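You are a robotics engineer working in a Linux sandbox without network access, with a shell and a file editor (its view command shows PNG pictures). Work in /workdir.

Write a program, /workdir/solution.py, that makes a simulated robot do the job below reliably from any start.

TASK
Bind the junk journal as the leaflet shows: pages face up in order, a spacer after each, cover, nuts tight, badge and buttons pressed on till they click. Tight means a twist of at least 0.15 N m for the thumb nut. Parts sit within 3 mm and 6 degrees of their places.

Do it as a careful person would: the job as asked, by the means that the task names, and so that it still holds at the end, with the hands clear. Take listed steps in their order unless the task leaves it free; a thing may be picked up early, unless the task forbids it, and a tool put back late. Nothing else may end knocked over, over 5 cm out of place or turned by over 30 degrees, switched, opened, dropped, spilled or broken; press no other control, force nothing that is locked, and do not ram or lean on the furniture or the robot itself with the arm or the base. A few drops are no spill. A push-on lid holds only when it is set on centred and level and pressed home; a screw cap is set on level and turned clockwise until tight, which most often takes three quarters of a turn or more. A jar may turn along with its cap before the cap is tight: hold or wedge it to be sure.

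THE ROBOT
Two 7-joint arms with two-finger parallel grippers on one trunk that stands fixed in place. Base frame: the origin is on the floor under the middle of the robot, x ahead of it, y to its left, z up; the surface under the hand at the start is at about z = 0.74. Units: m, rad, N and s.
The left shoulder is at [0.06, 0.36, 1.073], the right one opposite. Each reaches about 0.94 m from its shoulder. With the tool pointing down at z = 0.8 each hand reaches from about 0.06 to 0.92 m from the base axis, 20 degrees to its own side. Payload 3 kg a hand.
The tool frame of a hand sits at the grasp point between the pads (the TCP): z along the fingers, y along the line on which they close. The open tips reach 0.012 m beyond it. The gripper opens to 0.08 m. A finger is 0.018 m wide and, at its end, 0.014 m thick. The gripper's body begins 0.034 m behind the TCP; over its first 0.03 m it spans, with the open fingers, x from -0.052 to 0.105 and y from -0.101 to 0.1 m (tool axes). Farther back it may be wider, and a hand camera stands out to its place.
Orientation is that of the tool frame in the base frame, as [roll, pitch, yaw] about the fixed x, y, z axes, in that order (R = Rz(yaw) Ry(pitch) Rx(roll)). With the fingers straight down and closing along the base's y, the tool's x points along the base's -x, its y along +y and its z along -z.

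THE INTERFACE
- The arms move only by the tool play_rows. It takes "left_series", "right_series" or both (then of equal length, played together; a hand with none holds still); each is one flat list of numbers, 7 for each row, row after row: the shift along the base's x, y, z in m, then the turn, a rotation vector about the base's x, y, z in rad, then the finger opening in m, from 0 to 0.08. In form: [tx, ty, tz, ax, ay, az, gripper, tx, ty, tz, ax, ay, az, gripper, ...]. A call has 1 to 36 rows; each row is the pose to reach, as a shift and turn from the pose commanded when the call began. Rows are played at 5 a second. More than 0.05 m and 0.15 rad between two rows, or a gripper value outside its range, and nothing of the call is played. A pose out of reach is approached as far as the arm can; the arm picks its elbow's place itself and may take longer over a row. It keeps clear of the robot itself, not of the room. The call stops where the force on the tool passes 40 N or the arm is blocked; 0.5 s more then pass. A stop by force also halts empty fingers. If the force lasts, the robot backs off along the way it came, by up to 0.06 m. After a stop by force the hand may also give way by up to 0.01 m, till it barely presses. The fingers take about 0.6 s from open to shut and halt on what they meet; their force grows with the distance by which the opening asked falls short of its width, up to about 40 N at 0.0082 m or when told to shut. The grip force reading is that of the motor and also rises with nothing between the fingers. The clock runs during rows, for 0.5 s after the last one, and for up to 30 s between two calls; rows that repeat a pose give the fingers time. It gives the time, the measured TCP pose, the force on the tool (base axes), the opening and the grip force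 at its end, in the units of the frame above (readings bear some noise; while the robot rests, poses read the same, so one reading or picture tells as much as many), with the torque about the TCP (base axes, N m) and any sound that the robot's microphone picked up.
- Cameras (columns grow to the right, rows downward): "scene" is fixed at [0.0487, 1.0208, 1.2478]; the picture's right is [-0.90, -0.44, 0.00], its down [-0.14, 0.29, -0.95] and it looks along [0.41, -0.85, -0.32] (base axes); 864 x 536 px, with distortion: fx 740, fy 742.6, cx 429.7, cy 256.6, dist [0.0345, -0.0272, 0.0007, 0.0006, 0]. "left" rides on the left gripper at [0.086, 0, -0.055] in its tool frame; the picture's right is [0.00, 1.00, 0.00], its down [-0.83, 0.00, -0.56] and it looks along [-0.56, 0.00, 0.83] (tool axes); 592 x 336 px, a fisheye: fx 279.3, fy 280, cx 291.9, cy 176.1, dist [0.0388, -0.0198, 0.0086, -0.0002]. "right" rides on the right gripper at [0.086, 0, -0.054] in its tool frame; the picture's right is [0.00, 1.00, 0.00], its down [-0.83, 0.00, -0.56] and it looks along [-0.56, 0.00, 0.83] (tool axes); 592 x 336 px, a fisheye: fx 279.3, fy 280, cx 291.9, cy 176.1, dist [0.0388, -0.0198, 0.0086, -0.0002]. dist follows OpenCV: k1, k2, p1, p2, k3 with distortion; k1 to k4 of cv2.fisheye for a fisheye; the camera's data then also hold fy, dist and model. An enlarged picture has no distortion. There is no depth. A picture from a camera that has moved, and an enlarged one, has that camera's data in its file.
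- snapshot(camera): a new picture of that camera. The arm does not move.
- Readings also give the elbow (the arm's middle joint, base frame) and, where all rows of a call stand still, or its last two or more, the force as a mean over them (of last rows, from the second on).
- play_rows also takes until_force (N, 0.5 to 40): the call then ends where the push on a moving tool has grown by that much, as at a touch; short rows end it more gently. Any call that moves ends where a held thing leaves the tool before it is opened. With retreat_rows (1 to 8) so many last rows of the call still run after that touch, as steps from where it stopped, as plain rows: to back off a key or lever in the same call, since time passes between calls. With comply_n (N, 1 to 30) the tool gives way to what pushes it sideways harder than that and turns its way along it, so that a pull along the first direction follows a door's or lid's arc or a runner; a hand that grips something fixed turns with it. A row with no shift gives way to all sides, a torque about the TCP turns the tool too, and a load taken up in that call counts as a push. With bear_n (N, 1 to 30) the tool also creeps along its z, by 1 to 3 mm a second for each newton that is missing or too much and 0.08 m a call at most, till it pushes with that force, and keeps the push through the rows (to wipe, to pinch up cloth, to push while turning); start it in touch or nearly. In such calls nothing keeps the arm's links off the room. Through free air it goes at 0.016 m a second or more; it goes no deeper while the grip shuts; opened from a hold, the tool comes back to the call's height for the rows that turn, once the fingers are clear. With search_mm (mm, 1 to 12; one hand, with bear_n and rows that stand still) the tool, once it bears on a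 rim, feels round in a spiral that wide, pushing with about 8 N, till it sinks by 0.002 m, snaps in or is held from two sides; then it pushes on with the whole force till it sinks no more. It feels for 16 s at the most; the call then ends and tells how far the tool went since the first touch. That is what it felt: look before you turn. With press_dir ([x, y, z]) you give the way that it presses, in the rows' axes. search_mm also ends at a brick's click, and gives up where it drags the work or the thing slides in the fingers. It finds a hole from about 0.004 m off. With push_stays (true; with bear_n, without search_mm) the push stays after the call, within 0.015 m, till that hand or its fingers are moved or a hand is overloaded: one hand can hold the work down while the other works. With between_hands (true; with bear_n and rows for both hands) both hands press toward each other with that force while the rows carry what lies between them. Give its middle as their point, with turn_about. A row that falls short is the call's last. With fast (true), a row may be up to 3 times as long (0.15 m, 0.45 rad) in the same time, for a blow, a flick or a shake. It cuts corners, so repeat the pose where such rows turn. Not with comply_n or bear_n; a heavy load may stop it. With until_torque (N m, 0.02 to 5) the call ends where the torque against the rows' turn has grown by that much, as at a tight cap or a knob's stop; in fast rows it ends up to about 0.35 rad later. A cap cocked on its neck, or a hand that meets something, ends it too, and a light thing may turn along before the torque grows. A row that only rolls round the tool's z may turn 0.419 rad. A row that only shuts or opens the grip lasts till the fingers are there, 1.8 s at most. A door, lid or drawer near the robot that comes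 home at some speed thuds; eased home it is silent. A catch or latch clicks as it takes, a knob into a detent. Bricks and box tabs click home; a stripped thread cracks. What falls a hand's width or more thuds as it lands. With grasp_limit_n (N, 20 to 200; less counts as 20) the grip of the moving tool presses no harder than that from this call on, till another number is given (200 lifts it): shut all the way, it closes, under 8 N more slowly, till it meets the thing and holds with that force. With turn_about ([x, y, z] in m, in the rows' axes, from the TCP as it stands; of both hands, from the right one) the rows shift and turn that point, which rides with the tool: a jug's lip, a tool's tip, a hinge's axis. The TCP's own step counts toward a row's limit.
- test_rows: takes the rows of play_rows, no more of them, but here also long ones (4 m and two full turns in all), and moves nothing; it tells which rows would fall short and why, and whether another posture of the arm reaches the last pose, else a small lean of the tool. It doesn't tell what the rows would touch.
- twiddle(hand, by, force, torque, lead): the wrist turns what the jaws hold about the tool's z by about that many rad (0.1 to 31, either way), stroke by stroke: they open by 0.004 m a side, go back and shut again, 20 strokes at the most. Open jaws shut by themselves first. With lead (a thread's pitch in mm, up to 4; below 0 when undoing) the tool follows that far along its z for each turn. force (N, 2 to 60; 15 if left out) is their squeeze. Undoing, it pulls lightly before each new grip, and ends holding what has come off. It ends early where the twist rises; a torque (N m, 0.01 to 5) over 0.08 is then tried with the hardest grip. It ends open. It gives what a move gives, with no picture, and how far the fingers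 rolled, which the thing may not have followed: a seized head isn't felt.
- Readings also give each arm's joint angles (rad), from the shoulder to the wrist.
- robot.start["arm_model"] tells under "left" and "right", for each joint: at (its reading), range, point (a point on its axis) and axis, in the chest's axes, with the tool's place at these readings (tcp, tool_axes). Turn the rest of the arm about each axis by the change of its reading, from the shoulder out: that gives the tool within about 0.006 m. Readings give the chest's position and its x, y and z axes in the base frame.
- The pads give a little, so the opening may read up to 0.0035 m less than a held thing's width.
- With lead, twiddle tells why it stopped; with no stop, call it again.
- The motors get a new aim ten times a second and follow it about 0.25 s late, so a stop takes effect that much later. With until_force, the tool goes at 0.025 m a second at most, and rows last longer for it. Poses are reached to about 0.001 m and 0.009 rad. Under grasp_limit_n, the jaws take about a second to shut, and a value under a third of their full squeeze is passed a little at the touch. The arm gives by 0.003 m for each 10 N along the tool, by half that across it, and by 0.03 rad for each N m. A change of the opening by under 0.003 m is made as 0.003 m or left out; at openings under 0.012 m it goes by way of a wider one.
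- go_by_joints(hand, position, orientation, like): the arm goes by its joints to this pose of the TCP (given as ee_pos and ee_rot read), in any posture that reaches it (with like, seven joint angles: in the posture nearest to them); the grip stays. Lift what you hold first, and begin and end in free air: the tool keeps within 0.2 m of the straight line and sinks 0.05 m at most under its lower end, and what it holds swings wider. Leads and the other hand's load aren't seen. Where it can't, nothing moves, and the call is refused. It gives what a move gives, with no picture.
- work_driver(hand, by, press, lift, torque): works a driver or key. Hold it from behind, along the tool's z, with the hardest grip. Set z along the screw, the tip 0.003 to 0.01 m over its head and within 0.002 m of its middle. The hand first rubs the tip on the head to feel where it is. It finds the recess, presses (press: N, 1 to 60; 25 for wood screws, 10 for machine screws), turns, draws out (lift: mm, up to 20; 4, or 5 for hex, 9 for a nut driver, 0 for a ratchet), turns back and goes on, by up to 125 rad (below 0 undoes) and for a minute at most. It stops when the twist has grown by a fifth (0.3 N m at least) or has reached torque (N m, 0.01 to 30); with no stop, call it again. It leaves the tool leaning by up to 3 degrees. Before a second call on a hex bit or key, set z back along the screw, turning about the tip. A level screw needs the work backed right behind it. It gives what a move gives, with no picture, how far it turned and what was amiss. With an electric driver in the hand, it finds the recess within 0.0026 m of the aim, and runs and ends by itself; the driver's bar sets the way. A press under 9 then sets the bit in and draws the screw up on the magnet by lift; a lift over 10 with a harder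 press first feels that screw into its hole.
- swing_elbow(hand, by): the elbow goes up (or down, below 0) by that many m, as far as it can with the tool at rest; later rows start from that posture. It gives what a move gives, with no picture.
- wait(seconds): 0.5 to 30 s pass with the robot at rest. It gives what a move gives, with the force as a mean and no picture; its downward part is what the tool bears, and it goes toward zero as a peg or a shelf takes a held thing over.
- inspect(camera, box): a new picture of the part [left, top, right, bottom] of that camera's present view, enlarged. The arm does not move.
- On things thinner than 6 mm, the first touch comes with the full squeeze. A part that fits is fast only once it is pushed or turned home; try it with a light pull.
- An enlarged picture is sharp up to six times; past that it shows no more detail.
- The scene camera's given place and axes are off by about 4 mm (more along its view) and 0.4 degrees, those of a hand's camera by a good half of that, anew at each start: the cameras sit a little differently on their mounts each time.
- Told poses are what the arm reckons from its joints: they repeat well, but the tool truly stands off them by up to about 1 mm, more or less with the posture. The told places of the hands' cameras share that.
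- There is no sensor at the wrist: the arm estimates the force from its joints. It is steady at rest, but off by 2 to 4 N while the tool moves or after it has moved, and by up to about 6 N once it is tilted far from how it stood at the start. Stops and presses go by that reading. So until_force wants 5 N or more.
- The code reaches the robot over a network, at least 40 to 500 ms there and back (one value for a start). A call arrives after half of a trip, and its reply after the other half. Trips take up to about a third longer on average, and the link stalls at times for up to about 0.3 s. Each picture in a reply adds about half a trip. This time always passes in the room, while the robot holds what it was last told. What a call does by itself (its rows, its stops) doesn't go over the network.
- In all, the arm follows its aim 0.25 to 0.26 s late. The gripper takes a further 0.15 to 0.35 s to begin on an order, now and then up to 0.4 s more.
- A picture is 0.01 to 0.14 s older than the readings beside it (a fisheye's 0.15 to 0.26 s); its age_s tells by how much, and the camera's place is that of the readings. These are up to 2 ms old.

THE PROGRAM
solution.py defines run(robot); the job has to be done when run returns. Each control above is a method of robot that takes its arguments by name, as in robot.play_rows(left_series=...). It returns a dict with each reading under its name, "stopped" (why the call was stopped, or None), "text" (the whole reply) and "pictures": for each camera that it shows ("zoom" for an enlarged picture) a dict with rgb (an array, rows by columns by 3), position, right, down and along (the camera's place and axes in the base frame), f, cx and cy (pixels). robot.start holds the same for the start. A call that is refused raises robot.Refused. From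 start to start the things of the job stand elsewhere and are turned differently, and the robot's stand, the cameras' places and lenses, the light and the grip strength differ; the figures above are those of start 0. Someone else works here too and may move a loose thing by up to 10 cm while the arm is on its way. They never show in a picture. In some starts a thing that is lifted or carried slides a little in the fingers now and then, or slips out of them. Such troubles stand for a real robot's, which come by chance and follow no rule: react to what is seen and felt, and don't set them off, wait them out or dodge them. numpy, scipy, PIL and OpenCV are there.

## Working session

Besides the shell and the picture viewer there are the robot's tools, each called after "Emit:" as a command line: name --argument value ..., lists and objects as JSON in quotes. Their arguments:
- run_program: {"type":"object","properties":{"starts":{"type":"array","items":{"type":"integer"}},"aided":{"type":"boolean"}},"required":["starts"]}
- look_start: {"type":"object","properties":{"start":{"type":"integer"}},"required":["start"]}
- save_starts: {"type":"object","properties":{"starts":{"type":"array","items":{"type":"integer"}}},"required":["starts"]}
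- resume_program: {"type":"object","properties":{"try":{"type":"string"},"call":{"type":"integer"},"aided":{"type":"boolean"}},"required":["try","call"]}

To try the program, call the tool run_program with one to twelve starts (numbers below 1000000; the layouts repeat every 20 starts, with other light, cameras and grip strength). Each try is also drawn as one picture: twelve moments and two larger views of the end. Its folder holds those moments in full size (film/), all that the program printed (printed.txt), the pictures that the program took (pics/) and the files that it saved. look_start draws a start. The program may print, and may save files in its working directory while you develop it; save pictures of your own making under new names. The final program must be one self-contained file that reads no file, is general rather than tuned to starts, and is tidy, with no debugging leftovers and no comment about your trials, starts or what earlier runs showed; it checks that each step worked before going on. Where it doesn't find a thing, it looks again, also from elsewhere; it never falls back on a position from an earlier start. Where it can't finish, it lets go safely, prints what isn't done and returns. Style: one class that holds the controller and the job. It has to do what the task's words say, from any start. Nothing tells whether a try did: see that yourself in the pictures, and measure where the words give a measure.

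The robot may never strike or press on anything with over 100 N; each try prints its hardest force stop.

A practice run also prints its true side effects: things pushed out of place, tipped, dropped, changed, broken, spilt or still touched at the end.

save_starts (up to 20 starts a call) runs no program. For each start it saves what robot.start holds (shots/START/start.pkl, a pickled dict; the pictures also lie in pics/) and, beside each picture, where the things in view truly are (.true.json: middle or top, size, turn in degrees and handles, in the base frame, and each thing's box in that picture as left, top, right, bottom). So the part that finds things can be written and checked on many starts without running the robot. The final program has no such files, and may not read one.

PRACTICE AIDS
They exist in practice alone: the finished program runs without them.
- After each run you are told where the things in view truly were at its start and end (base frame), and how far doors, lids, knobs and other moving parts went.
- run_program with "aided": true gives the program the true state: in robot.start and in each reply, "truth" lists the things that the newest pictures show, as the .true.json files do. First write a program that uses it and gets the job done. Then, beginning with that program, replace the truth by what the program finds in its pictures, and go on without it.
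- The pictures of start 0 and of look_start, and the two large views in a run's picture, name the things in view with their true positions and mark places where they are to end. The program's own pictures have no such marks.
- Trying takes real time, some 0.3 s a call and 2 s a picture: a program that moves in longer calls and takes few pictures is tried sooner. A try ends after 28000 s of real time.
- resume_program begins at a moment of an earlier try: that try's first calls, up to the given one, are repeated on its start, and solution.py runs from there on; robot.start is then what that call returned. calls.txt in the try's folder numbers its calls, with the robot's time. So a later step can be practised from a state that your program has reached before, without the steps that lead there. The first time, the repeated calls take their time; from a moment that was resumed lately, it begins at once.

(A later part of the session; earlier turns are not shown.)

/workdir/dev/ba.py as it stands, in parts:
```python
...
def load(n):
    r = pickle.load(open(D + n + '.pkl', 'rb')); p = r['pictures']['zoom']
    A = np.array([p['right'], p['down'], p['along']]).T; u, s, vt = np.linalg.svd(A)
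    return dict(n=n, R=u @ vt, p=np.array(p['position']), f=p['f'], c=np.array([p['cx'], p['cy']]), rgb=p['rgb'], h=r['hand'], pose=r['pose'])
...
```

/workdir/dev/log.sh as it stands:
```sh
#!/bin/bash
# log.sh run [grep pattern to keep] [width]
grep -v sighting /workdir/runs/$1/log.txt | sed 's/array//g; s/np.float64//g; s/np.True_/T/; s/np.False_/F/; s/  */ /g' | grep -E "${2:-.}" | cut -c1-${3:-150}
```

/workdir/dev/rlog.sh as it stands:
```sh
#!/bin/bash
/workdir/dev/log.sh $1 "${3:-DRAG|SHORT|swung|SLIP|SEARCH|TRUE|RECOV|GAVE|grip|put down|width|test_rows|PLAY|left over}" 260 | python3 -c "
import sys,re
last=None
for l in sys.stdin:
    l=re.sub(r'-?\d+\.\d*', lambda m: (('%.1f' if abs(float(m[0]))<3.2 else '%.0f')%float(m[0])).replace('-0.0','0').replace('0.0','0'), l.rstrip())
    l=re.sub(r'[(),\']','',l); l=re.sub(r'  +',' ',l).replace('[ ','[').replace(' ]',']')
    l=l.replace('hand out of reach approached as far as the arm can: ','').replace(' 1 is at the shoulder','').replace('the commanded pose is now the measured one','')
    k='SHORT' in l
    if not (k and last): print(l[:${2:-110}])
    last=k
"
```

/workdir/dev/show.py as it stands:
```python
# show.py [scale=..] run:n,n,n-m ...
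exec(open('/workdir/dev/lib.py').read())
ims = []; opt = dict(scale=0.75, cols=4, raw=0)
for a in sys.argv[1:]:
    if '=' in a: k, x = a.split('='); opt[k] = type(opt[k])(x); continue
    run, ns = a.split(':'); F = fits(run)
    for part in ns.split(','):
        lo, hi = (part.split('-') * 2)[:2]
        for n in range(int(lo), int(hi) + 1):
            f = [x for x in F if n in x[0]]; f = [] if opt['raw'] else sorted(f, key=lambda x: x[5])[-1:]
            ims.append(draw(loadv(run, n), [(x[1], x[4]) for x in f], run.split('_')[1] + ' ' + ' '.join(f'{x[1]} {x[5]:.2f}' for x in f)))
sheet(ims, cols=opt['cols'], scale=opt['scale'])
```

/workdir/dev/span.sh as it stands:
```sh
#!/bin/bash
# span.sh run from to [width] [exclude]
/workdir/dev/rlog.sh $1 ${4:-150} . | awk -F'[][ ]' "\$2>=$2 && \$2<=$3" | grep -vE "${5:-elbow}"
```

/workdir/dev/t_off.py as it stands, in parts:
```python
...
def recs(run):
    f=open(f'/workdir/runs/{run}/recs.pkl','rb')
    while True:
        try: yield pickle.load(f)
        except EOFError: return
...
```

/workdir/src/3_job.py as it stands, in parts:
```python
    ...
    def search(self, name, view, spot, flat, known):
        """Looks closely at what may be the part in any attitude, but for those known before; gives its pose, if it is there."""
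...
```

```bash
cd /workdir; python3 - <<'E'
import glob,re,collections
for f in sorted(glob.glob('runs/02[2-7]*/log.txt')):
    name=None
    for l in open(f):
        if '=====' in l: name=l.split()[-1]
        m=re.search(r'down at ([-\d.]+) ([-\d.]+)',l)
        if m:
            d=float(m[1])-float(m[2])
            if name=='spacer' and d>9 or name in('blue','red','yellow','green','purple','cover') and d>2.0 or name=='nut' and float(m[1])>72.5: print(f[5:17],name,l.strip()[:40])
E
echo; grep -h "seen?" runs/02[25]*/log.txt | awk '{s=$(NF-1); n[$4]++; if(s<0.65) b[$4]++; else if (s<0.75) c[$4]++} END{for(k in n) print k,n[k],b[k]+0,c[k]+0}'; dev/span.sh 027_start722 478 545 150
```

```text
022_start500 blue [100 v17]   down at 22.21 20.0
022_start501 purple [646 v83]   down at 73.89 54.0
022_start502 blue [105 v17]   down at 22.02 20.0
022_start502 red [200 v30]   down at 30.67 28.5
022_start502 yellow [293 v41]   down at 39.23 37.0
022_start503 blue [112 v17]   down at 22.15 20.0
022_start504 blue [104 v16]   down at 22.37 20.0
022_start504 cover [611 v75]   down at 65.02 62.5
022_start506 yellow [316 v40]   down at 39.08 37.0
022_start506 green [416 v51]   down at 47.71 45.5
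022_start507 red [182 v29]   down at 30.65 28.5
022_start508 cover [710 v93]   down at 64.77 62.5
022_start510 purple [503 v67]   down at 56.64 54.0
022_start511 blue [120 v17]   down at 22.04 20.0
022_start511 red [230 v30]   down at 31.1 28.5
022_start511 yellow [327 v40]   down at 39.59 37.0
025_start612 blue [98 v16]   down at 22.81 20.0
025_start612 cover [529 v72]   down at 64.92 62.5
025_start615 green [358 v50]   down at 47.63 45.5
025_start616 red [214 v29]   down at 30.87 28.5
025_start617 cover [585 v65]   down at 64.75 62.5
025_start618 nut [855 v78]   down at 73.69 66.5
025_start619 green [372 v48]   down at 47.54 45.5
025_start626 purple [705 v90]   down at 56.18 54.0
025_start628 blue [108 v17]   down at 22.03 20.0
025_start631 red [190 v29]   down at 30.72 28.5
026_start706 red [615 v81]   down at 31.76 28.5
026_start718 blue [142 v22]   down at 22.25 20.0
027_start720 red [522 v59]   down at 77.53 28.5
027_start720 red [540 v62]   down at 78.33 28.5
027_start720 red [552 v65]   down at 77.85 28.5
027_start720 red [557 v67]   down at 78.1 28.5
027_start720 red [617 v75]   down at 77.94 28.5
027_start720 red [622 v77]   down at 78.05 28.5
027_start720 red [636 v80]   down at 77.97 28.5
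027_start720 red [655 v83]   down at 78.04 28.5
027_start720 red [707 v90]   down at 78.44 28.5
027_start720 red [715 v92]   down at 78.15 28.5
027_start720 red [724 v94]   down at 77.88 28.5
027_start720 red [788 v103]   down at 31.2 28.5
027_start720 spacer [824 v108]   down at 77.5 31.0
027_start720 spacer [833 v110]   down at 77.22 31.0
027_start720 spacer [842 v112]   down at 77.11 31.0
027_start720 spacer [861 v115]   down at 77.31 31.0
027_start720 spacer [909 v120]   down at 77.13 31.0
027_start720 spacer [928 v123]   down at 77.4 31.0
027_start720 spacer [936 v125]   down at 77.37 31.0
027_start720 spacer [948 v128]   down at 77.41 31.0
027_start720 spacer [986 v132]   down at 77.27 31.0
027_start720 spacer [995 v134]   down at 77.18 31.0
027_start720 spacer [1004 v136]   down at 76.69 31.0
027_start722 red [507 v60]   down at 76.88 28.5
027_start722 red [518 v62]   down at 76.6 28.5
027_start722 red [530 v64]   down at 70.78 28.5
027_start722 spacer [616 v73]   down at 70.17 31.0
027_start724 blue [567 v63]   down at 23.19 20.0
027_start724 spacer [2299 v412]   down at 77.0 28.5
027_start724 spacer [2310 v414]   down at 77.09 28.5
027_start724 spacer [2327 v417]   down at 76.87 28.5
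027_start724 spacer [2334 v419]   down at 77.19 28.5
027_start724 spacer [2392 v424]   down at 77.89 28.5
027_start724 spacer [2409 v427]   down at 78.11 28.5
027_start724 spacer [2432 v430]   down at 78.0 28.5
027_start724 spacer [2451 v433]   down at 77.65 28.5
027_start724 spacer [2508 v438]   down at 78.06 28.5
027_start724 spacer [2532 v441]   down at 77.73 28.5
027_start724 spacer [2555 v444]   down at 78.04 28.5
027_start724 spacer [2579 v447]   down at 77.6 28.5
027_start724 spacer [2624 v451]   down at 76.91 28.5
027_start724 spacer [2647 v454]   down at 77.33 28.5
027_start724 spacer [2670 v457]   down at 77.1 28.5
027_start724 spacer [2693 v460]   down at 77.07 28.5
027_start724 spacer [2744 v465]   down at 78.64 28.5
027_start724 spacer [2756 v467]   down at 78.45 28.5
027_start724 spacer [2767 v469]   down at 78.36 28.5
027_start724 spacer [2775 v471]   down at 78.29 28.5
027_start724 spacer [2820 v475]   down at 77.31 28.5
027_start724 spacer [2844 v478]   down at 77.5 28.5
027_start724 spacer [2868 v481]   down at 77.44 28.5
027_start724 spacer [2879 v483]   down at 77.64 28.5
027_start724 spacer [2930 v488]   down at 78.43 28.5
027_start724 spacer [2954 v491]   down at 78.49 28.5
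027_start724 spacer [2965 v493]   down at 78.4 28.5
027_start724 spacer [2983 v496]   down at 78.58 28.5
027_start724 spacer [3031 v501]   down at 77.95 28.5
027_start724 spacer [3052 v504]   down at 77.92 28.5
027_start724 spacer [3071 v507]   down at 78.76 28.5
027_start724 spacer [3089 v510]   down at 78.01 28.5
027_start724 spacer [3750 v576]   down at 77.39 28.5
027_start724 spacer [3757 v578]   down at 77.5 28.5
027_start724 spacer [3768 v580]   down at 77.67 28.5
027_start724 spacer [3779 v582]   down at 77.7 28.5
027_start724 spacer [3830 v587]   down at 77.92 28.5
027_start724 spacer [3836 v589]   down at 78.12 28.5
027_start724 spacer [3843 v591]   down at 78.38 28.5
027_start724 spacer [3861 v594]   down at 78.74 28.5
027_start724 spacer [3920 v599]   down at 77.74 28.5
027_start724 spacer [3937 v602]   down at 78.1 28.5
027_start724 spacer [3954 v605]   down at 78.09 28.5
027_start724 spacer [3964 v607]   down at 78.06 28.5
027_start724 spacer [4009 v611]   down at 77.9 28.5
027_start724 spacer [4019 v613]   down at 77.85 28.5
027_start724 spacer [4030 v615]   down at 77.89 28.5
027_start724 spacer [4041 v617]   down at 78.12 28.5
027_start724 spacer [4098 v622]   down at 77.58 28.5
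027_start724 spacer [4110 v624]   down at 77.72 28.5
027_start724 spacer [4118 v626]   down at 78.42 28.5
027_start724 spacer [4131 v629]   down at 78.07 28.5
027_start724 spacer [4187 v634]   down at 77.46 28.5
027_start724 spacer [4210 v637]   down at 77.66 28.5
027_start724 spacer [4222 v639]   down at 77.34 28.5
027_start724 spacer [4245 v642]   down at 78.19 28.5
027_start724 spacer [4291 v647]   down at 77.92 28.5
027_start724 spacer [4305 v650]   down at 77.91 28.5
027_start724 spacer [4320 v653]   down at 78.36 28.5
027_start724 spacer [4339 v656]   down at 78.57 28.5
027_start724 spacer [4383 v661]   down at 77.05 28.5
027_start724 spacer [4401 v664]   down at 77.14 28.5
027_start724 spacer [4424 v667]   down at 77.09 28.5
027_start724 spacer [4442 v670]   down at 77.42 28.5
027_start724 green [4680 v692]   down at 77.95 28.5
027_start724 green [4687 v694]   down at 78.04 28.5
027_start724 green [4698 v696]   down at 77.66 28.5
027_start724 green [4722 v699]   down at 77.66 28.5
027_start724 green [4802 v707]   down at 77.9 28.5
027_start724 green [4812 v709]   down at 77.65 28.5
027_start724 green [4823 v711]   down at 77.82 28.5
027_start724 green [4847 v714]   down at 77.92 28.5
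027_start724 green [4916 v721]   down at 77.56 28.5
027_start724 green [4926 v723]   down at 77.41 28.5
027_start724 green [4937 v725]   down at 77.78 28.5
027_start724 green [4960 v728]   down at 77.72 28.5
027_start724 green [5590 v854]   down at 77.58 28.5
027_start724 green [5608 v857]   down at 77.64 28.5
027_start724 green [5620 v859]   down at 77.77 28.5
027_start724 green [5631 v861]   down at 77.57 28.5
027_start724 green [5700 v869]   down at 77.65 28.5
027_start724 green [5710 v871]   down at 77.45 28.5
027_start724 green [5729 v874]   down at 77.37 28.5
027_start724 green [5747 v877]   down at 77.76 28.5
027_start724 green [5972 v902]   down at 77.57 28.5
027_start724 green [5983 v904]   down at 77.46 28.5
027_start724 green [5994 v906]   down at 77.47 28.5
027_start724 green [6009 v909]   down at 77.77 28.5
027_start724 green [6150 v925]   down at 77.48 28.5
027_start724 green [6161 v927]   down at 77.53 28.5
027_start724 green [6184 v930]   down at 77.63 28.5
027_start724 green [6202 v933]   down at 77.74 28.5
027_start724 spacer [6256 v938]   down at 77.75 28.5
027_start724 spacer [6279 v941]   down at 78.0 28.5
027_start724 spacer [6296 v944]   down at 77.83 28.5
027_start724 spacer [6307 v946]   down at 77.89 28.5
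027_start724 spacer [6356 v951]   down at 77.8 28.5
027_start724 spacer [6379 v954]   down at 77.85 28.5
027_start724 spacer [6390 v956]   down at 77.75 28.5
027_start724 spacer [6398 v958]   down at 77.84 28.5
027_start724 spacer [6442 v962]   down at 77.93 28.5
027_start724 spacer [6459 v965]   down at 78.04 28.5
027_start724 spacer [6470 v967]   down at 77.77 28.5
027_start724 spacer [6493 v970]   down at 77.79 28.5
027_start724 spacer [6537 v974]   down at 77.77 28.5
027_start724 spacer [6549 v976]   down at 77.69 28.5
027_start724 spacer [6560 v978]   down at 77.83 28.5
027_start724 spacer [6571 v980]   down at 77.76 28.5
027_start724 spacer [6616 v984]   down at 77.63 28.5
027_start724 spacer [6633 v987]   down at 77.92 28.5
027_start724 spacer [6644 v989]   down at 77.71 28.5
027_start724 spacer [6655 v991]   down at 77.76 28.5
027_start724 spacer [6701 v995]   down at 77.94 28.5
027_start724 spacer [6707 v997]   down at 77.89 28.5
027_start724 spacer [6719 v999]   down at 77.75 28.5
027_start724 spacer [6730 v1001]   down at 77.78 28.5
027_start724 spacer [6787 v1006]   down at 77.74 28.5
027_start724 spacer [6798 v1008]   down at 77.96 28.5
027_start724 spacer [6809 v1010]   down at 77.79 28.5
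027_start724 spacer [6828 v1013]   down at 77.78 28.5
027_start724 spacer [6870 v1017]   down at 77.83 28.5
027_start724 spacer [6881 v1019]   down at 77.99 28.5
027_start724 spacer [6904 v1022]   down at 77.85 28.5
027_start724 spacer [6915 v1024]   down at 77.85 28.5
027_start724 spacer [7982 v1217]   down at 77.65 28.5
027_start724 spacer [8006 v1220]   down at 77.79 28.5
027_start724 spacer [8019 v1223]   down at 77.73 28.5
027_start724 spacer [8026 v1225]   down at 77.73 28.5
027_start724 spacer [8073 v1230]   down at 77.76 28.5
027_start724 spacer [8084 v1232]   down at 78.0 28.5
027_start724 spacer [8095 v1234]   down at 77.9 28.5
027_start724 spacer [8106 v1236]   down at 77.72 28.5
027_start724 spacer [8158 v1241]   down at 77.67 28.5
027_start724 spacer [8175 v1244]   down at 77.8 28.5
027_start724 spacer [8184 v1246]   down at 78.03 28.5
027_start724 spacer [8194 v1248]   down at 77.85 28.5
027_start724 spacer [8251 v1253]   down at 77.79 28.5
027_start724 spacer [8264 v1256]   down at 77.81 28.5
027_start724 spacer [8275 v1258]   down at 77.93 28.5
027_start724 spacer [8292 v1261]   down at 78.07 28.5
027_start724 spacer [8337 v1265]   down at 77.55 28.5
027_start724 spacer [8355 v1268]   down at 77.66 28.5
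027_start724 spacer [8378 v1271]   down at 77.86 28.5
027_start724 spacer [8389 v1273]   down at 77.9 28.5
027_start724 spacer [8434 v1277]   down at 77.39 28.5
027_start724 spacer [8457 v1280]   down at 77.81 28.5
027_start724 spacer [8480 v1283]   down at 77.83 28.5
027_start724 spacer [8497 v1286]   down at 77.68 28.5
027_start724 spacer [8542 v1290]   down at 77.69 28.5
027_start724 spacer [8553 v1292]   down at 77.68 28.5
027_start724 spacer [8564 v1294]   down at 77.93 28.5
027_start724 spacer [8574 v1296]   down at 77.75 28.5
027_start724 spacer [8614 v1300]   down at 77.57 28.5
027_start724 spacer [8625 v1302]   down at 77.67 28.5
027_start724 spacer [8648 v1305]   down at 77.52 28.5
027_start724 spacer [8660 v1307]   down at 77.84 28.5
027_start724 cover [8902 v1337]   down at 77.04 28.5
027_start724 cover [8926 v1340]   down at 76.89 28.5
027_start724 cover [8949 v1343]   down at 77.02 28.5
027_start724 cover [8961 v1345]   down at 77.16 28.5
027_start724 cover [9026 v1352]   down at 77.09 28.5
027_start724 cover [9037 v1354]   down at 77.3 28.5
027_start724 cover [9053 v1357]   down at 77.13 28.5
027_start724 cover [9072 v1360]   down at 77.37 28.5
027_start724 cover [9134 v1367]   down at 77.44 28.5
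027_start724 cover [9146 v1369]   down at 77.22 28.5
027_start724 cover [9157 v1371]   down at 77.11 28.5
027_start724 cover [9181 v1374]   down at 77.14 28.5
027_start724 cover [9240 v1381]   down at 77.38 28.5
027_start724 cover [9252 v1383]   down at 77.38 28.5
027_start724 cover [9260 v1385]   down at 77.23 28.5
027_start724 cover [9271 v1387]   down at 76.78 28.5
027_start724 cover [9331 v1394]   down at 77.11 28.5
027_start724 cover [9343 v1396]   down at 77.12 28.5
027_start724 cover [9349 v1398]   down at 76.62 28.5
027_start724 cover [9361 v1400]   down at 76.63 28.5
027_start724 cover [9424 v1407]   down at 76.84 28.5
027_start724 cover [9435 v1409]   down at 76.59 28.5
027_start724 cover [9446 v1411]   down at 76.8 28.5
027_start724 cover [9464 v1414]   down at 76.63 28.5
027_start724 cover [9522 v1421]   down at 76.15 28.5
027_start724 cover [9529 v1423]   down at 76.56 28.5
027_start724 cover [9540 v1425]   down at 76.48 28.5
027_start724 cover [9558 v1428]   down at 76.54 28.5
027_start731 yellow [640 v81]   down at 39.24 37.0
027_start731 green [980 v130]   down at 48.13 45.5
027_start731 spacer [1036 v139]   down at 77.58 48.0
027_start731 spacer [1055 v142]   down at 75.01 48.0

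nut 46 0 0
purple 23 0 0
red 24 0 0
yellow 25 2 0
cover 23 1 3
green 23 0 0
blue 24 0 0
[478 v57] width 55 38
[480 v57] RECOVERED red
[483 v58] held [-0.2 0.7 -12 0.4 -0.1 0.2] 0.9 0.8
[490 v59] held [-0.2 0.7 -12 0.4 0 0.2] 0.9 0.8
[498 v60] held [-0.2 0.7 -12 0.4 0 0.2] 0.9 0.8
[507 v60] down at 77 28
[509 v61] held [-0.2 0.7 -12 0.5 -1.6 0.2] 1.0 0.8
[514 v62] held [-0.1 0.8 -12 0.6 -1.6 0.2] 0.9 0.8
[518 v62] down at 77 28
[519 v63] held [-0.1 0.8 -12 1.1 -3.1 0.1] 0.9 0.8
[525 v64] held [-0.1 0.8 -12 1.1 -3.1 0.1] 0.9 0.8
[530 v64] down at 71 28
[536 v65] posts [0.8 0 0 0 0 0] 0.4
[536 v65] seen? red [0.2 0.5 -0.1 0 0 0] 0.3 0.2
[544 v65] touch 2.7
[545 v65] SLIPPED [-0.2 -19 55 0 0 0] None
```

```bash
cd /workdir; python3 - <<'E'
import pickle,numpy as np
for s in (720,722,724,731):
    f=open(f'runs/027_start{s}/recs.pkl','rb'); last=None
    while True:
        try: r=pickle.load(f)
        except EOFError: break
        t=[x for x in r[-1] if 'back' in x['name']]
        if t:
            cur=(tuple(np.round(np.array(t[0]['centre'])*1000,0)),t[0]['yaw'],t[0]['tilt'])
            if cur!=last: print(s,r[0],r[1],r[2],[float(c) for c in cur[0]],cur[1:])
            last=cur
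E
dev/log.sh 027_start720 "posts|=====|grip" 120 | head -50; python3 dev/show.py raw=1 027_start722:25,65 027_start720:25,104
```

```text
[68 v12] ===== blue
[70 v13] grip (([ 39.42, 225.16, 25. , 0. , 0. , -0. ]), ((56.0), True)) 0.09 52 [0]
[96 v15] posts [-0.11 0.11 -0. -0. 0. 0. ] 0.8
[96 v15] ===== blue
[121 v19] grip (([ 9.9 , -2.18, 63.82, 0.44, 0.01, -0. ]), ((56.0), True)) 8.7 105 [0]
[147 v20] ===== blue
[167 v24] grip (([ 0.27, -18.64, 37.07, 0. , 0. , 0. ]), ((56.000000000000014), False)) 32.34 11 [0]
[252 v29] grip (([-150.13, -130.98, 11. , 0. , 0. , 0.01]), ((56.0), True)) 0.2 53 [0]
[300 v34] posts [ 0.35 0.2 -0. -0. 0. -0. ] 0.89
[300 v34] ===== spacer
[308 v35] grip (([-124.63, 325.41, 27. , 0. , 0. , -0. ]), ((14.0), True)) 6.32 40 [0]
[349 v39] ===== red
[357 v40] grip (([ 39.99, -134.9 , 25. , 0. , 0. , -0. ]), ((56.0), True)) 0.66 53 [0]
[382 v42] posts [ 0.58 0.37 -0. -0. 0. 0. ] 0.72
[382 v42] ===== red
[401 v46] grip (([ 9.92, -2.03, 67.19, 0.43, 0.01, -0. ]), ((56.0), True)) 8.89 105 [0]
[428 v47] ===== red
[444 v51] grip (([ 0.02, -6.15, 60.07, 0.28, -0.27, 1.55]), (42, False)) 16.71 20 [0]
[492 v56] grip (([-151.99, -127.45, 11. , 0. , 0. , 0.01]), ((56.0), True)) 0.19 53 [0]
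[568 v67] ===== red
[581 v71] grip (([-150.25, -229.71, 14.83, -0.02, -0.05, 0. ]), ((56.0), True)) 0.28 53 [0]
[666 v83] ===== red
[679 v87] grip (([-150.17, -129.85, 11. , 0. , 0. , 0. ]), ((56.0), True)) 0.16 53 [0]
[736 v96] posts [ 0.18 1.07 -0. -0. 0. -0.01] 0.46
[736 v96] ===== red
[755 v100] grip (([-3.25, -9.03, 40.3 , 0.08, 0. , 0.02]), ((56.0), True)) 11.96 17 [0]
[794 v104] posts [ 0.35 0.56 -0. -0. -0. 0.01] 0.41
[794 v104] ===== spacer
[802 v105] grip (([-125.07, 175.18, 27. , 0. , 0. , -0. ]), ((14.0), True)) 5.13 40 [0]
[870 v115] ===== spacer
[873 v116] grip (([-124.65, 275.4 , 27. , 0. , 0. , -0. ]), ((14.0), True)) 3.55 40 [0]
[958 v128] ===== spacer
[961 v129] grip (([-124.64, 175.26, 27. , 0. , 0. , -0. ]), ((14.0), True)) 1.08 40 [0]
[1020 v138] ===== yellow
[1023 v139] grip (([ 25.9 , 140.31, 25. , 0. , 0. , -0.07]), ((56.0), True)) 2.12 51 [0]
[1048 v141] posts [ 0.49 0.34 -0. -0. 0. -0. ] 0.43
[1048 v141] ===== yellow
[1073 v145] grip (([-0.4 , -8.69, 64.14, 0. , 0. , 1.57]), (52, False)) 14.12 99 [0]
[1118 v150] grip (([-145.58, -126.94, 11. , 0. , 0. , -0.79]), ((56.0), True)) 0.57 52 [0]
[1156 v154] posts [ 0.37 0.42 -0. -0. 0. 0. ] 0.87
[1156 v154] ===== spacer
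[1164 v155] grip (([-125.22, 225.34, 27. , 0. , 0. , -0. ]), ((14.0), True)) 4.23 40 [0]
[1197 v158] ===== green
[1201 v159] grip (([ 25.18, 320.58, 25. , 0. , 0. , -0.04]), ((56.0), True)) 0.06 55 [0]
[1227 v161] posts [ 0.11 0.25 -0. 0. 0. -0. ] 0.7
[1227 v161] ===== green
[1250 v165] grip (([10.15, -2.01, 67.55, 0.41, -0.02, 0.01]), ((56.0), True)) 12.11 103 [0]
[1286 v169] posts [ 0.3 0.25 -0. 0. 0. -0. ] 0.89
[1286 v169] ===== spacer
[1293 v170] grip (([-124.63, 276. , 27. , 0. , 0. , -0. ]), ((14.0), True)) 3.65 40 [0]
```

View /workdir/dev/v.png

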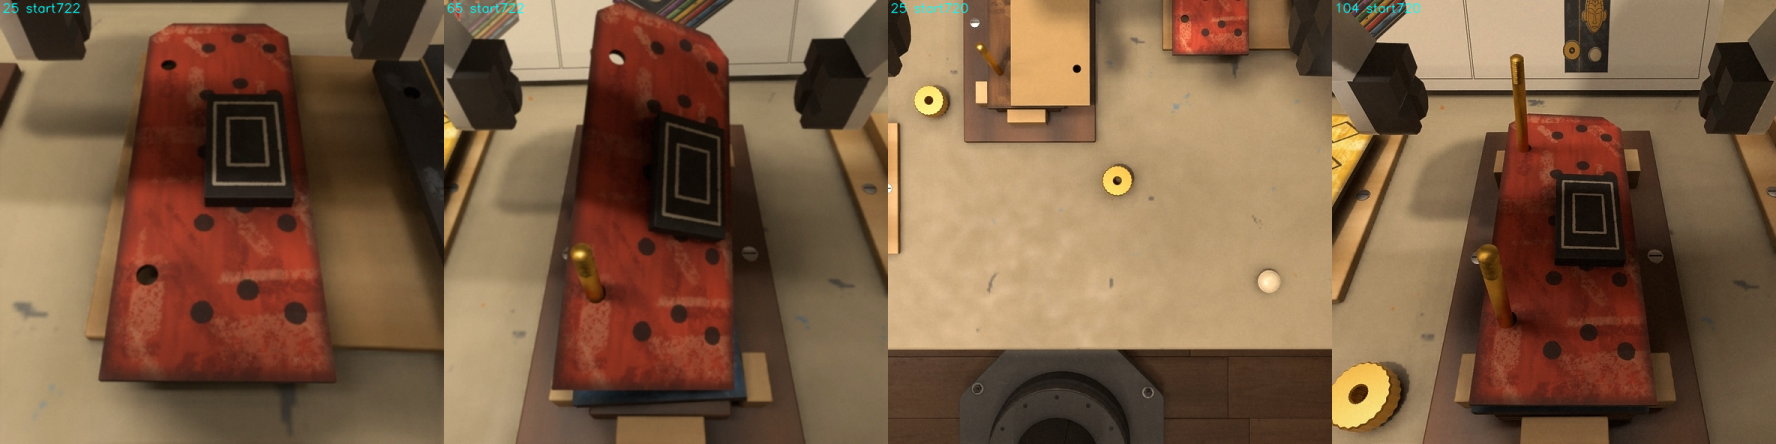

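```bash
cd /workdir; python3 - <<'E'
import pickle,numpy as np
f=open(f'runs/027_start720/recs.pkl','rb'); names=set()
while True:
    try: r=pickle.load(f)
    except EOFError: break
    names|={x['name'] for x in r[-1]}
print(names)
for s in (720,722,724,731):
    f=open(f'runs/027_start{s}/recs.pkl','rb'); last={}
    while True:
        try: r=pickle.load(f)
        except EOFError: break
        if r[2]>300: break
        for t in r[-1]:
          if 'blue' in t['name'] or 'jig' in t['name'] or 'post' in t['name']:
            cur=(tuple(float(c) for c in np.round(np.array(t['centre'])*1000,0)),t['yaw'],t['tilt'])
            if cur!=last.get(t['name']): print(s,r[0],r[1],r[2],t['name'],cur)
            last[t['name']]=cur
E
python3 dev/show.py raw=1 027_start720:34,42,96,104,141,154 027_start722:26,32
```

```text
{'spacer strip', 'thumb nut', 'yellow page', 'bone button', 'blue page', 'mask badge', 'red page', 'purple page', 'front cover', 'green page'}
720 sea blue 16 blue page ((630.0, -49.0, 797.0), -90.0, 25)
720 sea blue 21 blue page ((630.0, -69.0, 764.0), 90.0, 180)
720 sea blue 26 blue page ((480.0, -181.0, 744.0), -90.0, 0)
720 sea red 43 blue page ((630.0, -50.0, 764.0), -90.0, 0)
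720 sea red 48 blue page ((630.0, -47.0, 766.0), -90.0, 4)
720 sea red 53 blue page ((630.0, -42.0, 766.0), -90.0, 4)
720 sea red 68 blue page ((630.0, -43.0, 766.0), -89.0, 4)
720 sea red 97 blue page ((630.0, -44.0, 766.0), -89.0, 4)
720 sea yellow 142 blue page ((630.0, -49.0, 764.0), -90.0, 0)
722 sea red 27 blue page ((530.0, -50.0, 764.0), -90.0, 0)
722 sea red 33 blue page ((532.0, -49.0, 766.0), -88.0, 2)
722 sea red 49 blue page ((533.0, -46.0, 766.0), -87.0, 2)
722 sea red 53 blue page ((533.0, -46.0, 767.0), -87.0, 2)
722 sea red 66 blue page ((533.0, -46.0, 766.0), -87.0, 2)
722 sea spacer 74 blue page ((534.0, -47.0, 766.0), -88.0, 2)
722 sea yellow 94 blue page ((530.0, -50.0, 764.0), -90.0, 0)
722 sea purple 186 blue page ((530.0, -49.0, 764.0), -90.0, 0)
722 sea cover 204 blue page ((530.0, -50.0, 764.0), -90.0, 0)
724 sea blue 16 blue page ((562.0, -217.0, 746.0), 89.0, 165)
724 sea blue 33 blue page ((509.0, -223.0, 744.0), 78.0, 180)
724 sea blue 38 blue page ((430.0, -292.0, 751.0), -90.0, 14)
724 sea blue 51 blue page ((430.0, -410.0, 749.0), -90.0, 4)
724 sea blue 57 blue page ((581.0, -149.0, 802.0), -90.0, 26)
724 sea red 73 blue page ((581.0, -151.0, 764.0), -90.0, 0)
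731 sea red 26 blue page ((479.0, -150.0, 764.0), -90.0, 0)
731 sea red 44 blue page ((479.0, -150.0, 764.0), -91.0, 0)
731 sea red 49 blue page ((479.0, -150.0, 764.0), -90.0, 0)
731 sea red 53 blue page ((480.0, -150.0, 764.0), -90.0, 0)
731 sea yellow 83 blue page ((479.0, -150.0, 766.0), -90.0, 2)
731 sea spacer 112 blue page ((480.0, -150.0, 766.0), -91.0, 2)
731 sea spacer 132 blue page ((480.0, -151.0, 766.0), -91.0, 4)
731 sea purple 154 blue page ((480.0, -151.0, 764.0), -90.0, 0)
731 sea spacer 168 blue page ((480.0, -150.0, 764.0), -90.0, 0)
```

View /workdir/dev/v.png

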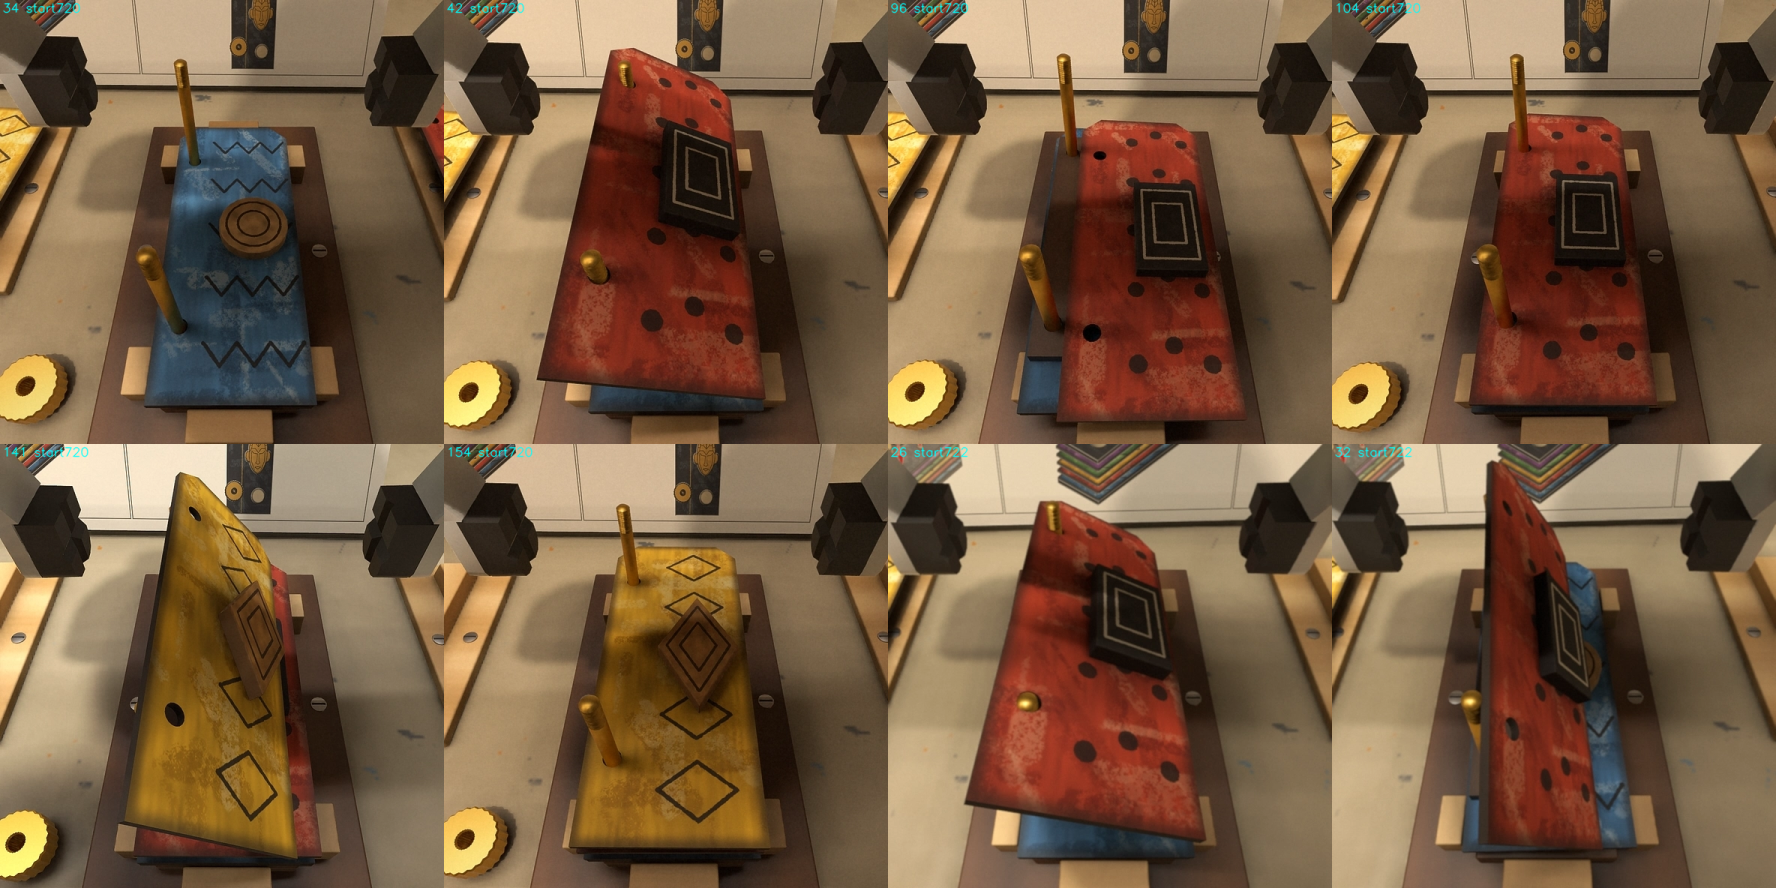

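```bash
cd /workdir; dev/span.sh 027_start724 560 2300 140 "elbow|suspect|held|pinned|ways|width|left over|PLAY" | grep -vE "scrutinized.* -?[0-9.]+$" | head -70
```

```text
[567 v63] down at 23 20
[573 v64] posts [-0.2 0 0 0 0 0] 0.8
[573 v64] seen? blue [-0.2 -0.5 -0.2 0.1 -0.2 -0.1] 0.8 0.6
[573 v64] ===== spacer
[580 v64] swung [-0.2 -0.5 -0.5 2.6 -0.3 0.9 -0.5] None
[583 v65] grip [-125 325 27 0 0 0] 14 True 4 40 [0]
[629 v69] down at 28 22
[639 v69] touch 0.1
[640 v69] ===== red
[649 v70] grip [36 -137 25 0 0 0.1] 56 True 0.8 56 [0]
[673 v71] SLIPPED [-0.9 -0.5 101 0 0 0] None
[679 v72] posts [-0.2 -0.1 0 0 0 0] 0.5
[679 v72] seen? red [-0.5 0.4 0 0 -0.1 0.1] 0.4 0.2
[679 v72] ===== red
[682 v73] SEARCH red [-1.0 0 0] at [-0.9 2.4 65] tilt 26 yaw -89
[699 v76] TRUE at [-0.9 2.4 65] tilt 26 yaw -89 err [0.8 -0.7 -2.1] 26
[699 v76] grip [10 -2.6 72 0.5 0 0] 56 True 11 108 [0]
[722 v77] RECOVERED red
[726 v77] SLIPPED [10 -0.9 109 0.2 0 0] None
[729 v77] ===== red
[732 v78] SEARCH red [10 -1.0 0] at [-1.9 9 50] tilt 92 yaw 90
[801 v96] SEARCH red [50 0 0] at [-1.9 9 50] tilt 92 yaw 90
[924 v122] SEARCH red [-140 0 0] at [-1.9 9 50] tilt 92 yaw 90
[981 v138] SEARCH red [50 -220 0] at [-1.9 9 50] tilt 92 yaw 90
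[1105 v164] SEARCH red [50 218 0] at [-2.0 7 50] tilt 92 yaw 90
[1202 v186] SEARCH red [-140 -220 0] at [-1.9 9 50] tilt 92 yaw 90
[1308 v210] SEARCH red [-140 218 0] at [-2.0 7 50] tilt 92 yaw 90
[1437 v236] SEARCH red [50 -440 0] at [-1.9 9 50] tilt 92 yaw 90
[1525 v254] SEARCH red [51 438 0] at [-2.0 7 50] tilt 92 yaw 90
[1597 v271] SEARCH red [-140 -440 0] at [-1.9 9 50] tilt 92 yaw 90
[1706 v295] SEARCH red [-139 438 0] at [-2.0 7 50] tilt 92 yaw 90
[1823 v321] SEARCH red [-45 -330 0] at [-1.9 9 50] tilt 92 yaw 90
[1960 v351] SEARCH red [-45 -110 0] at [-1.9 9 50] tilt 92 yaw 90
[2015 v361] swung [0.4 0.4 0.1 1.9 -0.2 1.1 -0.2] None
[2051 v370] TRUE at [-1.9 9 50] tilt 92 yaw 90 REJECTED
[2083 v377] TRUE at [-1.9 9 50] tilt 92 yaw 90 REJECTED
[2088 v378] TRUE at [-1.9 9 50] tilt 92 yaw 90 REJECTED
[2098 v379] SEARCH red [-45 108 0] at [-2.0 7 50] tilt 92 yaw 90
[2173 v394] TRUE at [-2.0 7 50] tilt 92 yaw 90 REJECTED
[2218 v403] TRUE at [-2.0 7 50] tilt 92 yaw 90 REJECTED
[2233 v406] TRUE at [-2.0 7 50] tilt 92 yaw 90 err [1.0 2.4 0.1] 92
[2246 v407] SEARCH red [-1.0 12 0] at [-1.9 9 50] tilt 92 yaw 90
[2246 v407] GAVE UP Unfinishedtoo many searches
[2246 v407] ===== spacer
[2256 v408] grip [-125 175 27 0 0 0] 14 True 1.4 40 [0]
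[2299 v412] down at 77 28
```

```bash
cd /workdir; python3 dev/show.py raw=1 027_start724:72,78,79,404,405,406; dev/span.sh 027_start724 729 800 150 "elbow"; dev/span.sh 027_start724 2200 2246 150 "elbow"
```

```text
[729 v77] ===== red
[732 v78] SEARCH red [10 -1.0 0] at [-1.9 9 50] tilt 92 yaw 90
[732 v79] suspect red [-16 -19 26 -3.1 0 0] 0.7 40 False
[732 v80] suspect red [42 -19 26 -3.1 0 0] 0.6 20 True
[749 v82] scrutinized red [35 -23 15 0 -3.0 -0.5] 163 [0.4 0.4 0.4] -13
[755 v83] suspect red [-1.5 -41 1.6 -1.3 0 0] 0.5 3.0 True
[755 v84] suspect red [-8 -38 11 0 2.5 -1.9] 0.5 5 True
[755 v85] suspect red [18 -40 8 -1.3 0.1 0] 0.5 4 True
[755 v86] suspect red [40 69 64 -0.1 -0.2 0] 0.5 15 True
[755 v87] suspect red [16 27 21 -2.3 0 0] 0.6 22 True
[782 v89] scrutinized red [9 33 -17 0 1.2 -2.9] 46 [0.3 0.5 0.6] -2.4
[788 v90] suspect red [18 -40 10 -1.3 0.1 0] 0.5 6 True
[788 v91] suspect red [33 114 6 1.9 0 0] 0.5 6 False
[788 v92] suspect red [18 -19 25 0 -3.1 0] 0.7 38 False
[788 v93] suspect red [44 115 5 -1.2 0 0] 0.6 13 False
[788 v94] suspect red [52 99 4 0 1.9 2.5] 0.4 1.2 True
[788 v95] suspect red [43 112 16 0 2.5 -1.8] 0.6 6 False
[2203 v400] scrutinized red [-0.5 30 31 1.3 0 0] 75 [0.7 0.5 0.3] 14
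[2209 v401] suspect red [2.9 -11 20 0 2.5 1.9] 1.0 20 True
[2218 v403] scrutinized red [-3.2 0 51 0 -2.5 -1.9] 105 [0.9 0.4 1.0] 21
[2218 v403] TRUE at [-2.0 7 50] tilt 92 yaw 90 REJECTED
[2224 v404] suspect red [-1.0 11 51 1.6 0 0] 0.9 60 True
[2233 v406] scrutinized red [-1.0 11 50 1.6 0 0] 92 [0.8 0.9 0.9] 166
[2233 v406] TRUE at [-2.0 7 50] tilt 92 yaw 90 err [1.0 2.4 0.1] 92
[2246 v407] SEARCH red [-1.0 12 0] at [-1.9 9 50] tilt 92 yaw 90
[2246 v407] GAVE UP Unfinishedtoo many searches
[2246 v407] ===== spacer
```

View /workdir/dev/v.png

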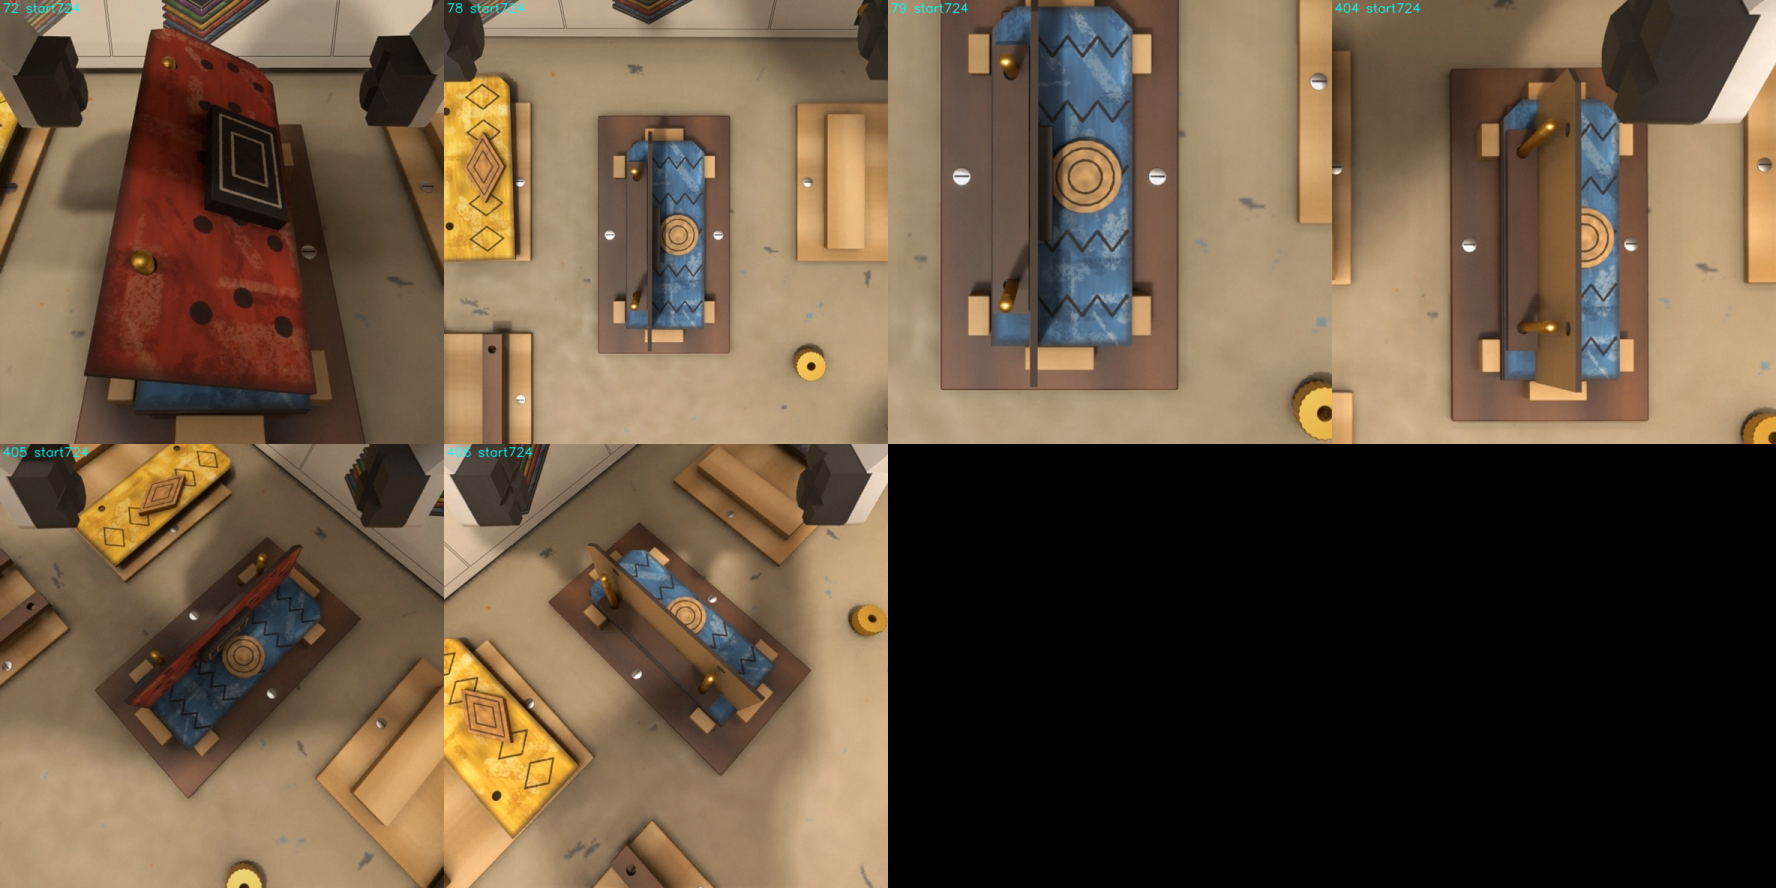

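```bash
cd /workdir; cp -r src old/src_027; cat dev/ed.py; sed -n 60,100p dev/dropper.py; grep -h "touch" runs/02[25]*/log.txt | grep -E "v(6|7|11|12)\]" | awk '{print $NF}' | sort -n | tr '\n' ' '; grep -h "posts" runs/02[25]*/log.txt | awk '{print $NF}' | sort -n | head -20 | tr '\n' ' '; grep -h "down at" runs/02[25]*/log.txt | grep " 66.5" | awk '{print $(NF-1)}' | sort -n | tr '\n' ' '
```

```text
def sub(f, a, b, n=1):
    s=open(f).read(); assert s.count(a)>=1, (f,a); open(f,'w').write(s.replace(a,b) if n==0 else s.replace(a,b,n))
def between(f, a, b, new):
    s=open(f).read(); i=s.index(a); j=s.index(b,i); open(f,'w').write(s[:i]+new+s[j:])
H,C,J='/workdir/src/1_head.py','/workdir/src/2_ctrl.py','/workdir/src/3_job.py'
        kind = kind_of(name); left = [drops]; b.hints = {k: v for k, v in b.hints.items()}
        place = pose(0, SPINE if name == 'spacer' else 0, top)
        def method(name, place):
            if b.searches: b.note('RECOVERED', name)
            b.searches = 0; b.most_searches = 14
            if left[0]: left[0] -= 1; D.rows = _rnd.randint(1, 9) if not over else None; D.over = over
            if is_long(kind): return b.thread(name, place)
            if not b.line_up(name, b.book() @ pose(0, -9, POST_TOP + 5)): return False
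            b.put_down(name); return True
        try:
            b.searches = 0; b.add(name, place, method)
            if is_long(kind): b.fitted.append((name, place)); top += SHAPES[kind]['top']
        except Unfinished as e:
            b.note('GAVE UP', repr(e))
            if b.held is not None: b.release()
    b.park()
-1.06 -0.93 -0.34 -0.3 -0.3 -0.29 -0.26 -0.19 -0.12 -0.12 -0.06 -0.03 0.01 0.04 0.14 0.15 0.17 0.17 0.19 0.22 0.23 0.24 0.26 0.28 0.3 0.3 0.36 0.36 0.37 0.37 0.39 0.4 0.4 0.41 0.43 0.44 0.45 0.48 0.49 0.5 0.52 0.53 0.58 0.62 0.85 1.17 1.21 1.22 0.59 0.7 0.74 0.76 0.76 0.76 0.78 0.78 0.78 0.78 0.8 0.8 0.8 0.8 0.8 0.8 0.8 0.8 0.8 0.8 70.32 70.43 70.5 70.58 70.62 70.67 70.72 70.72 70.74 70.75 70.75 70.77 70.78 70.79 70.79 70.8 70.81 70.82 70.83 70.83 70.85 70.85 70.87 70.87 70.88 70.89 70.9 70.91 70.91 70.92 70.93 70.94 70.95 70.95 70.95 70.98 71.01 71.02 71.03 71.09 71.09 71.1 71.16 71.22 71.28 72.06 73.69 
```

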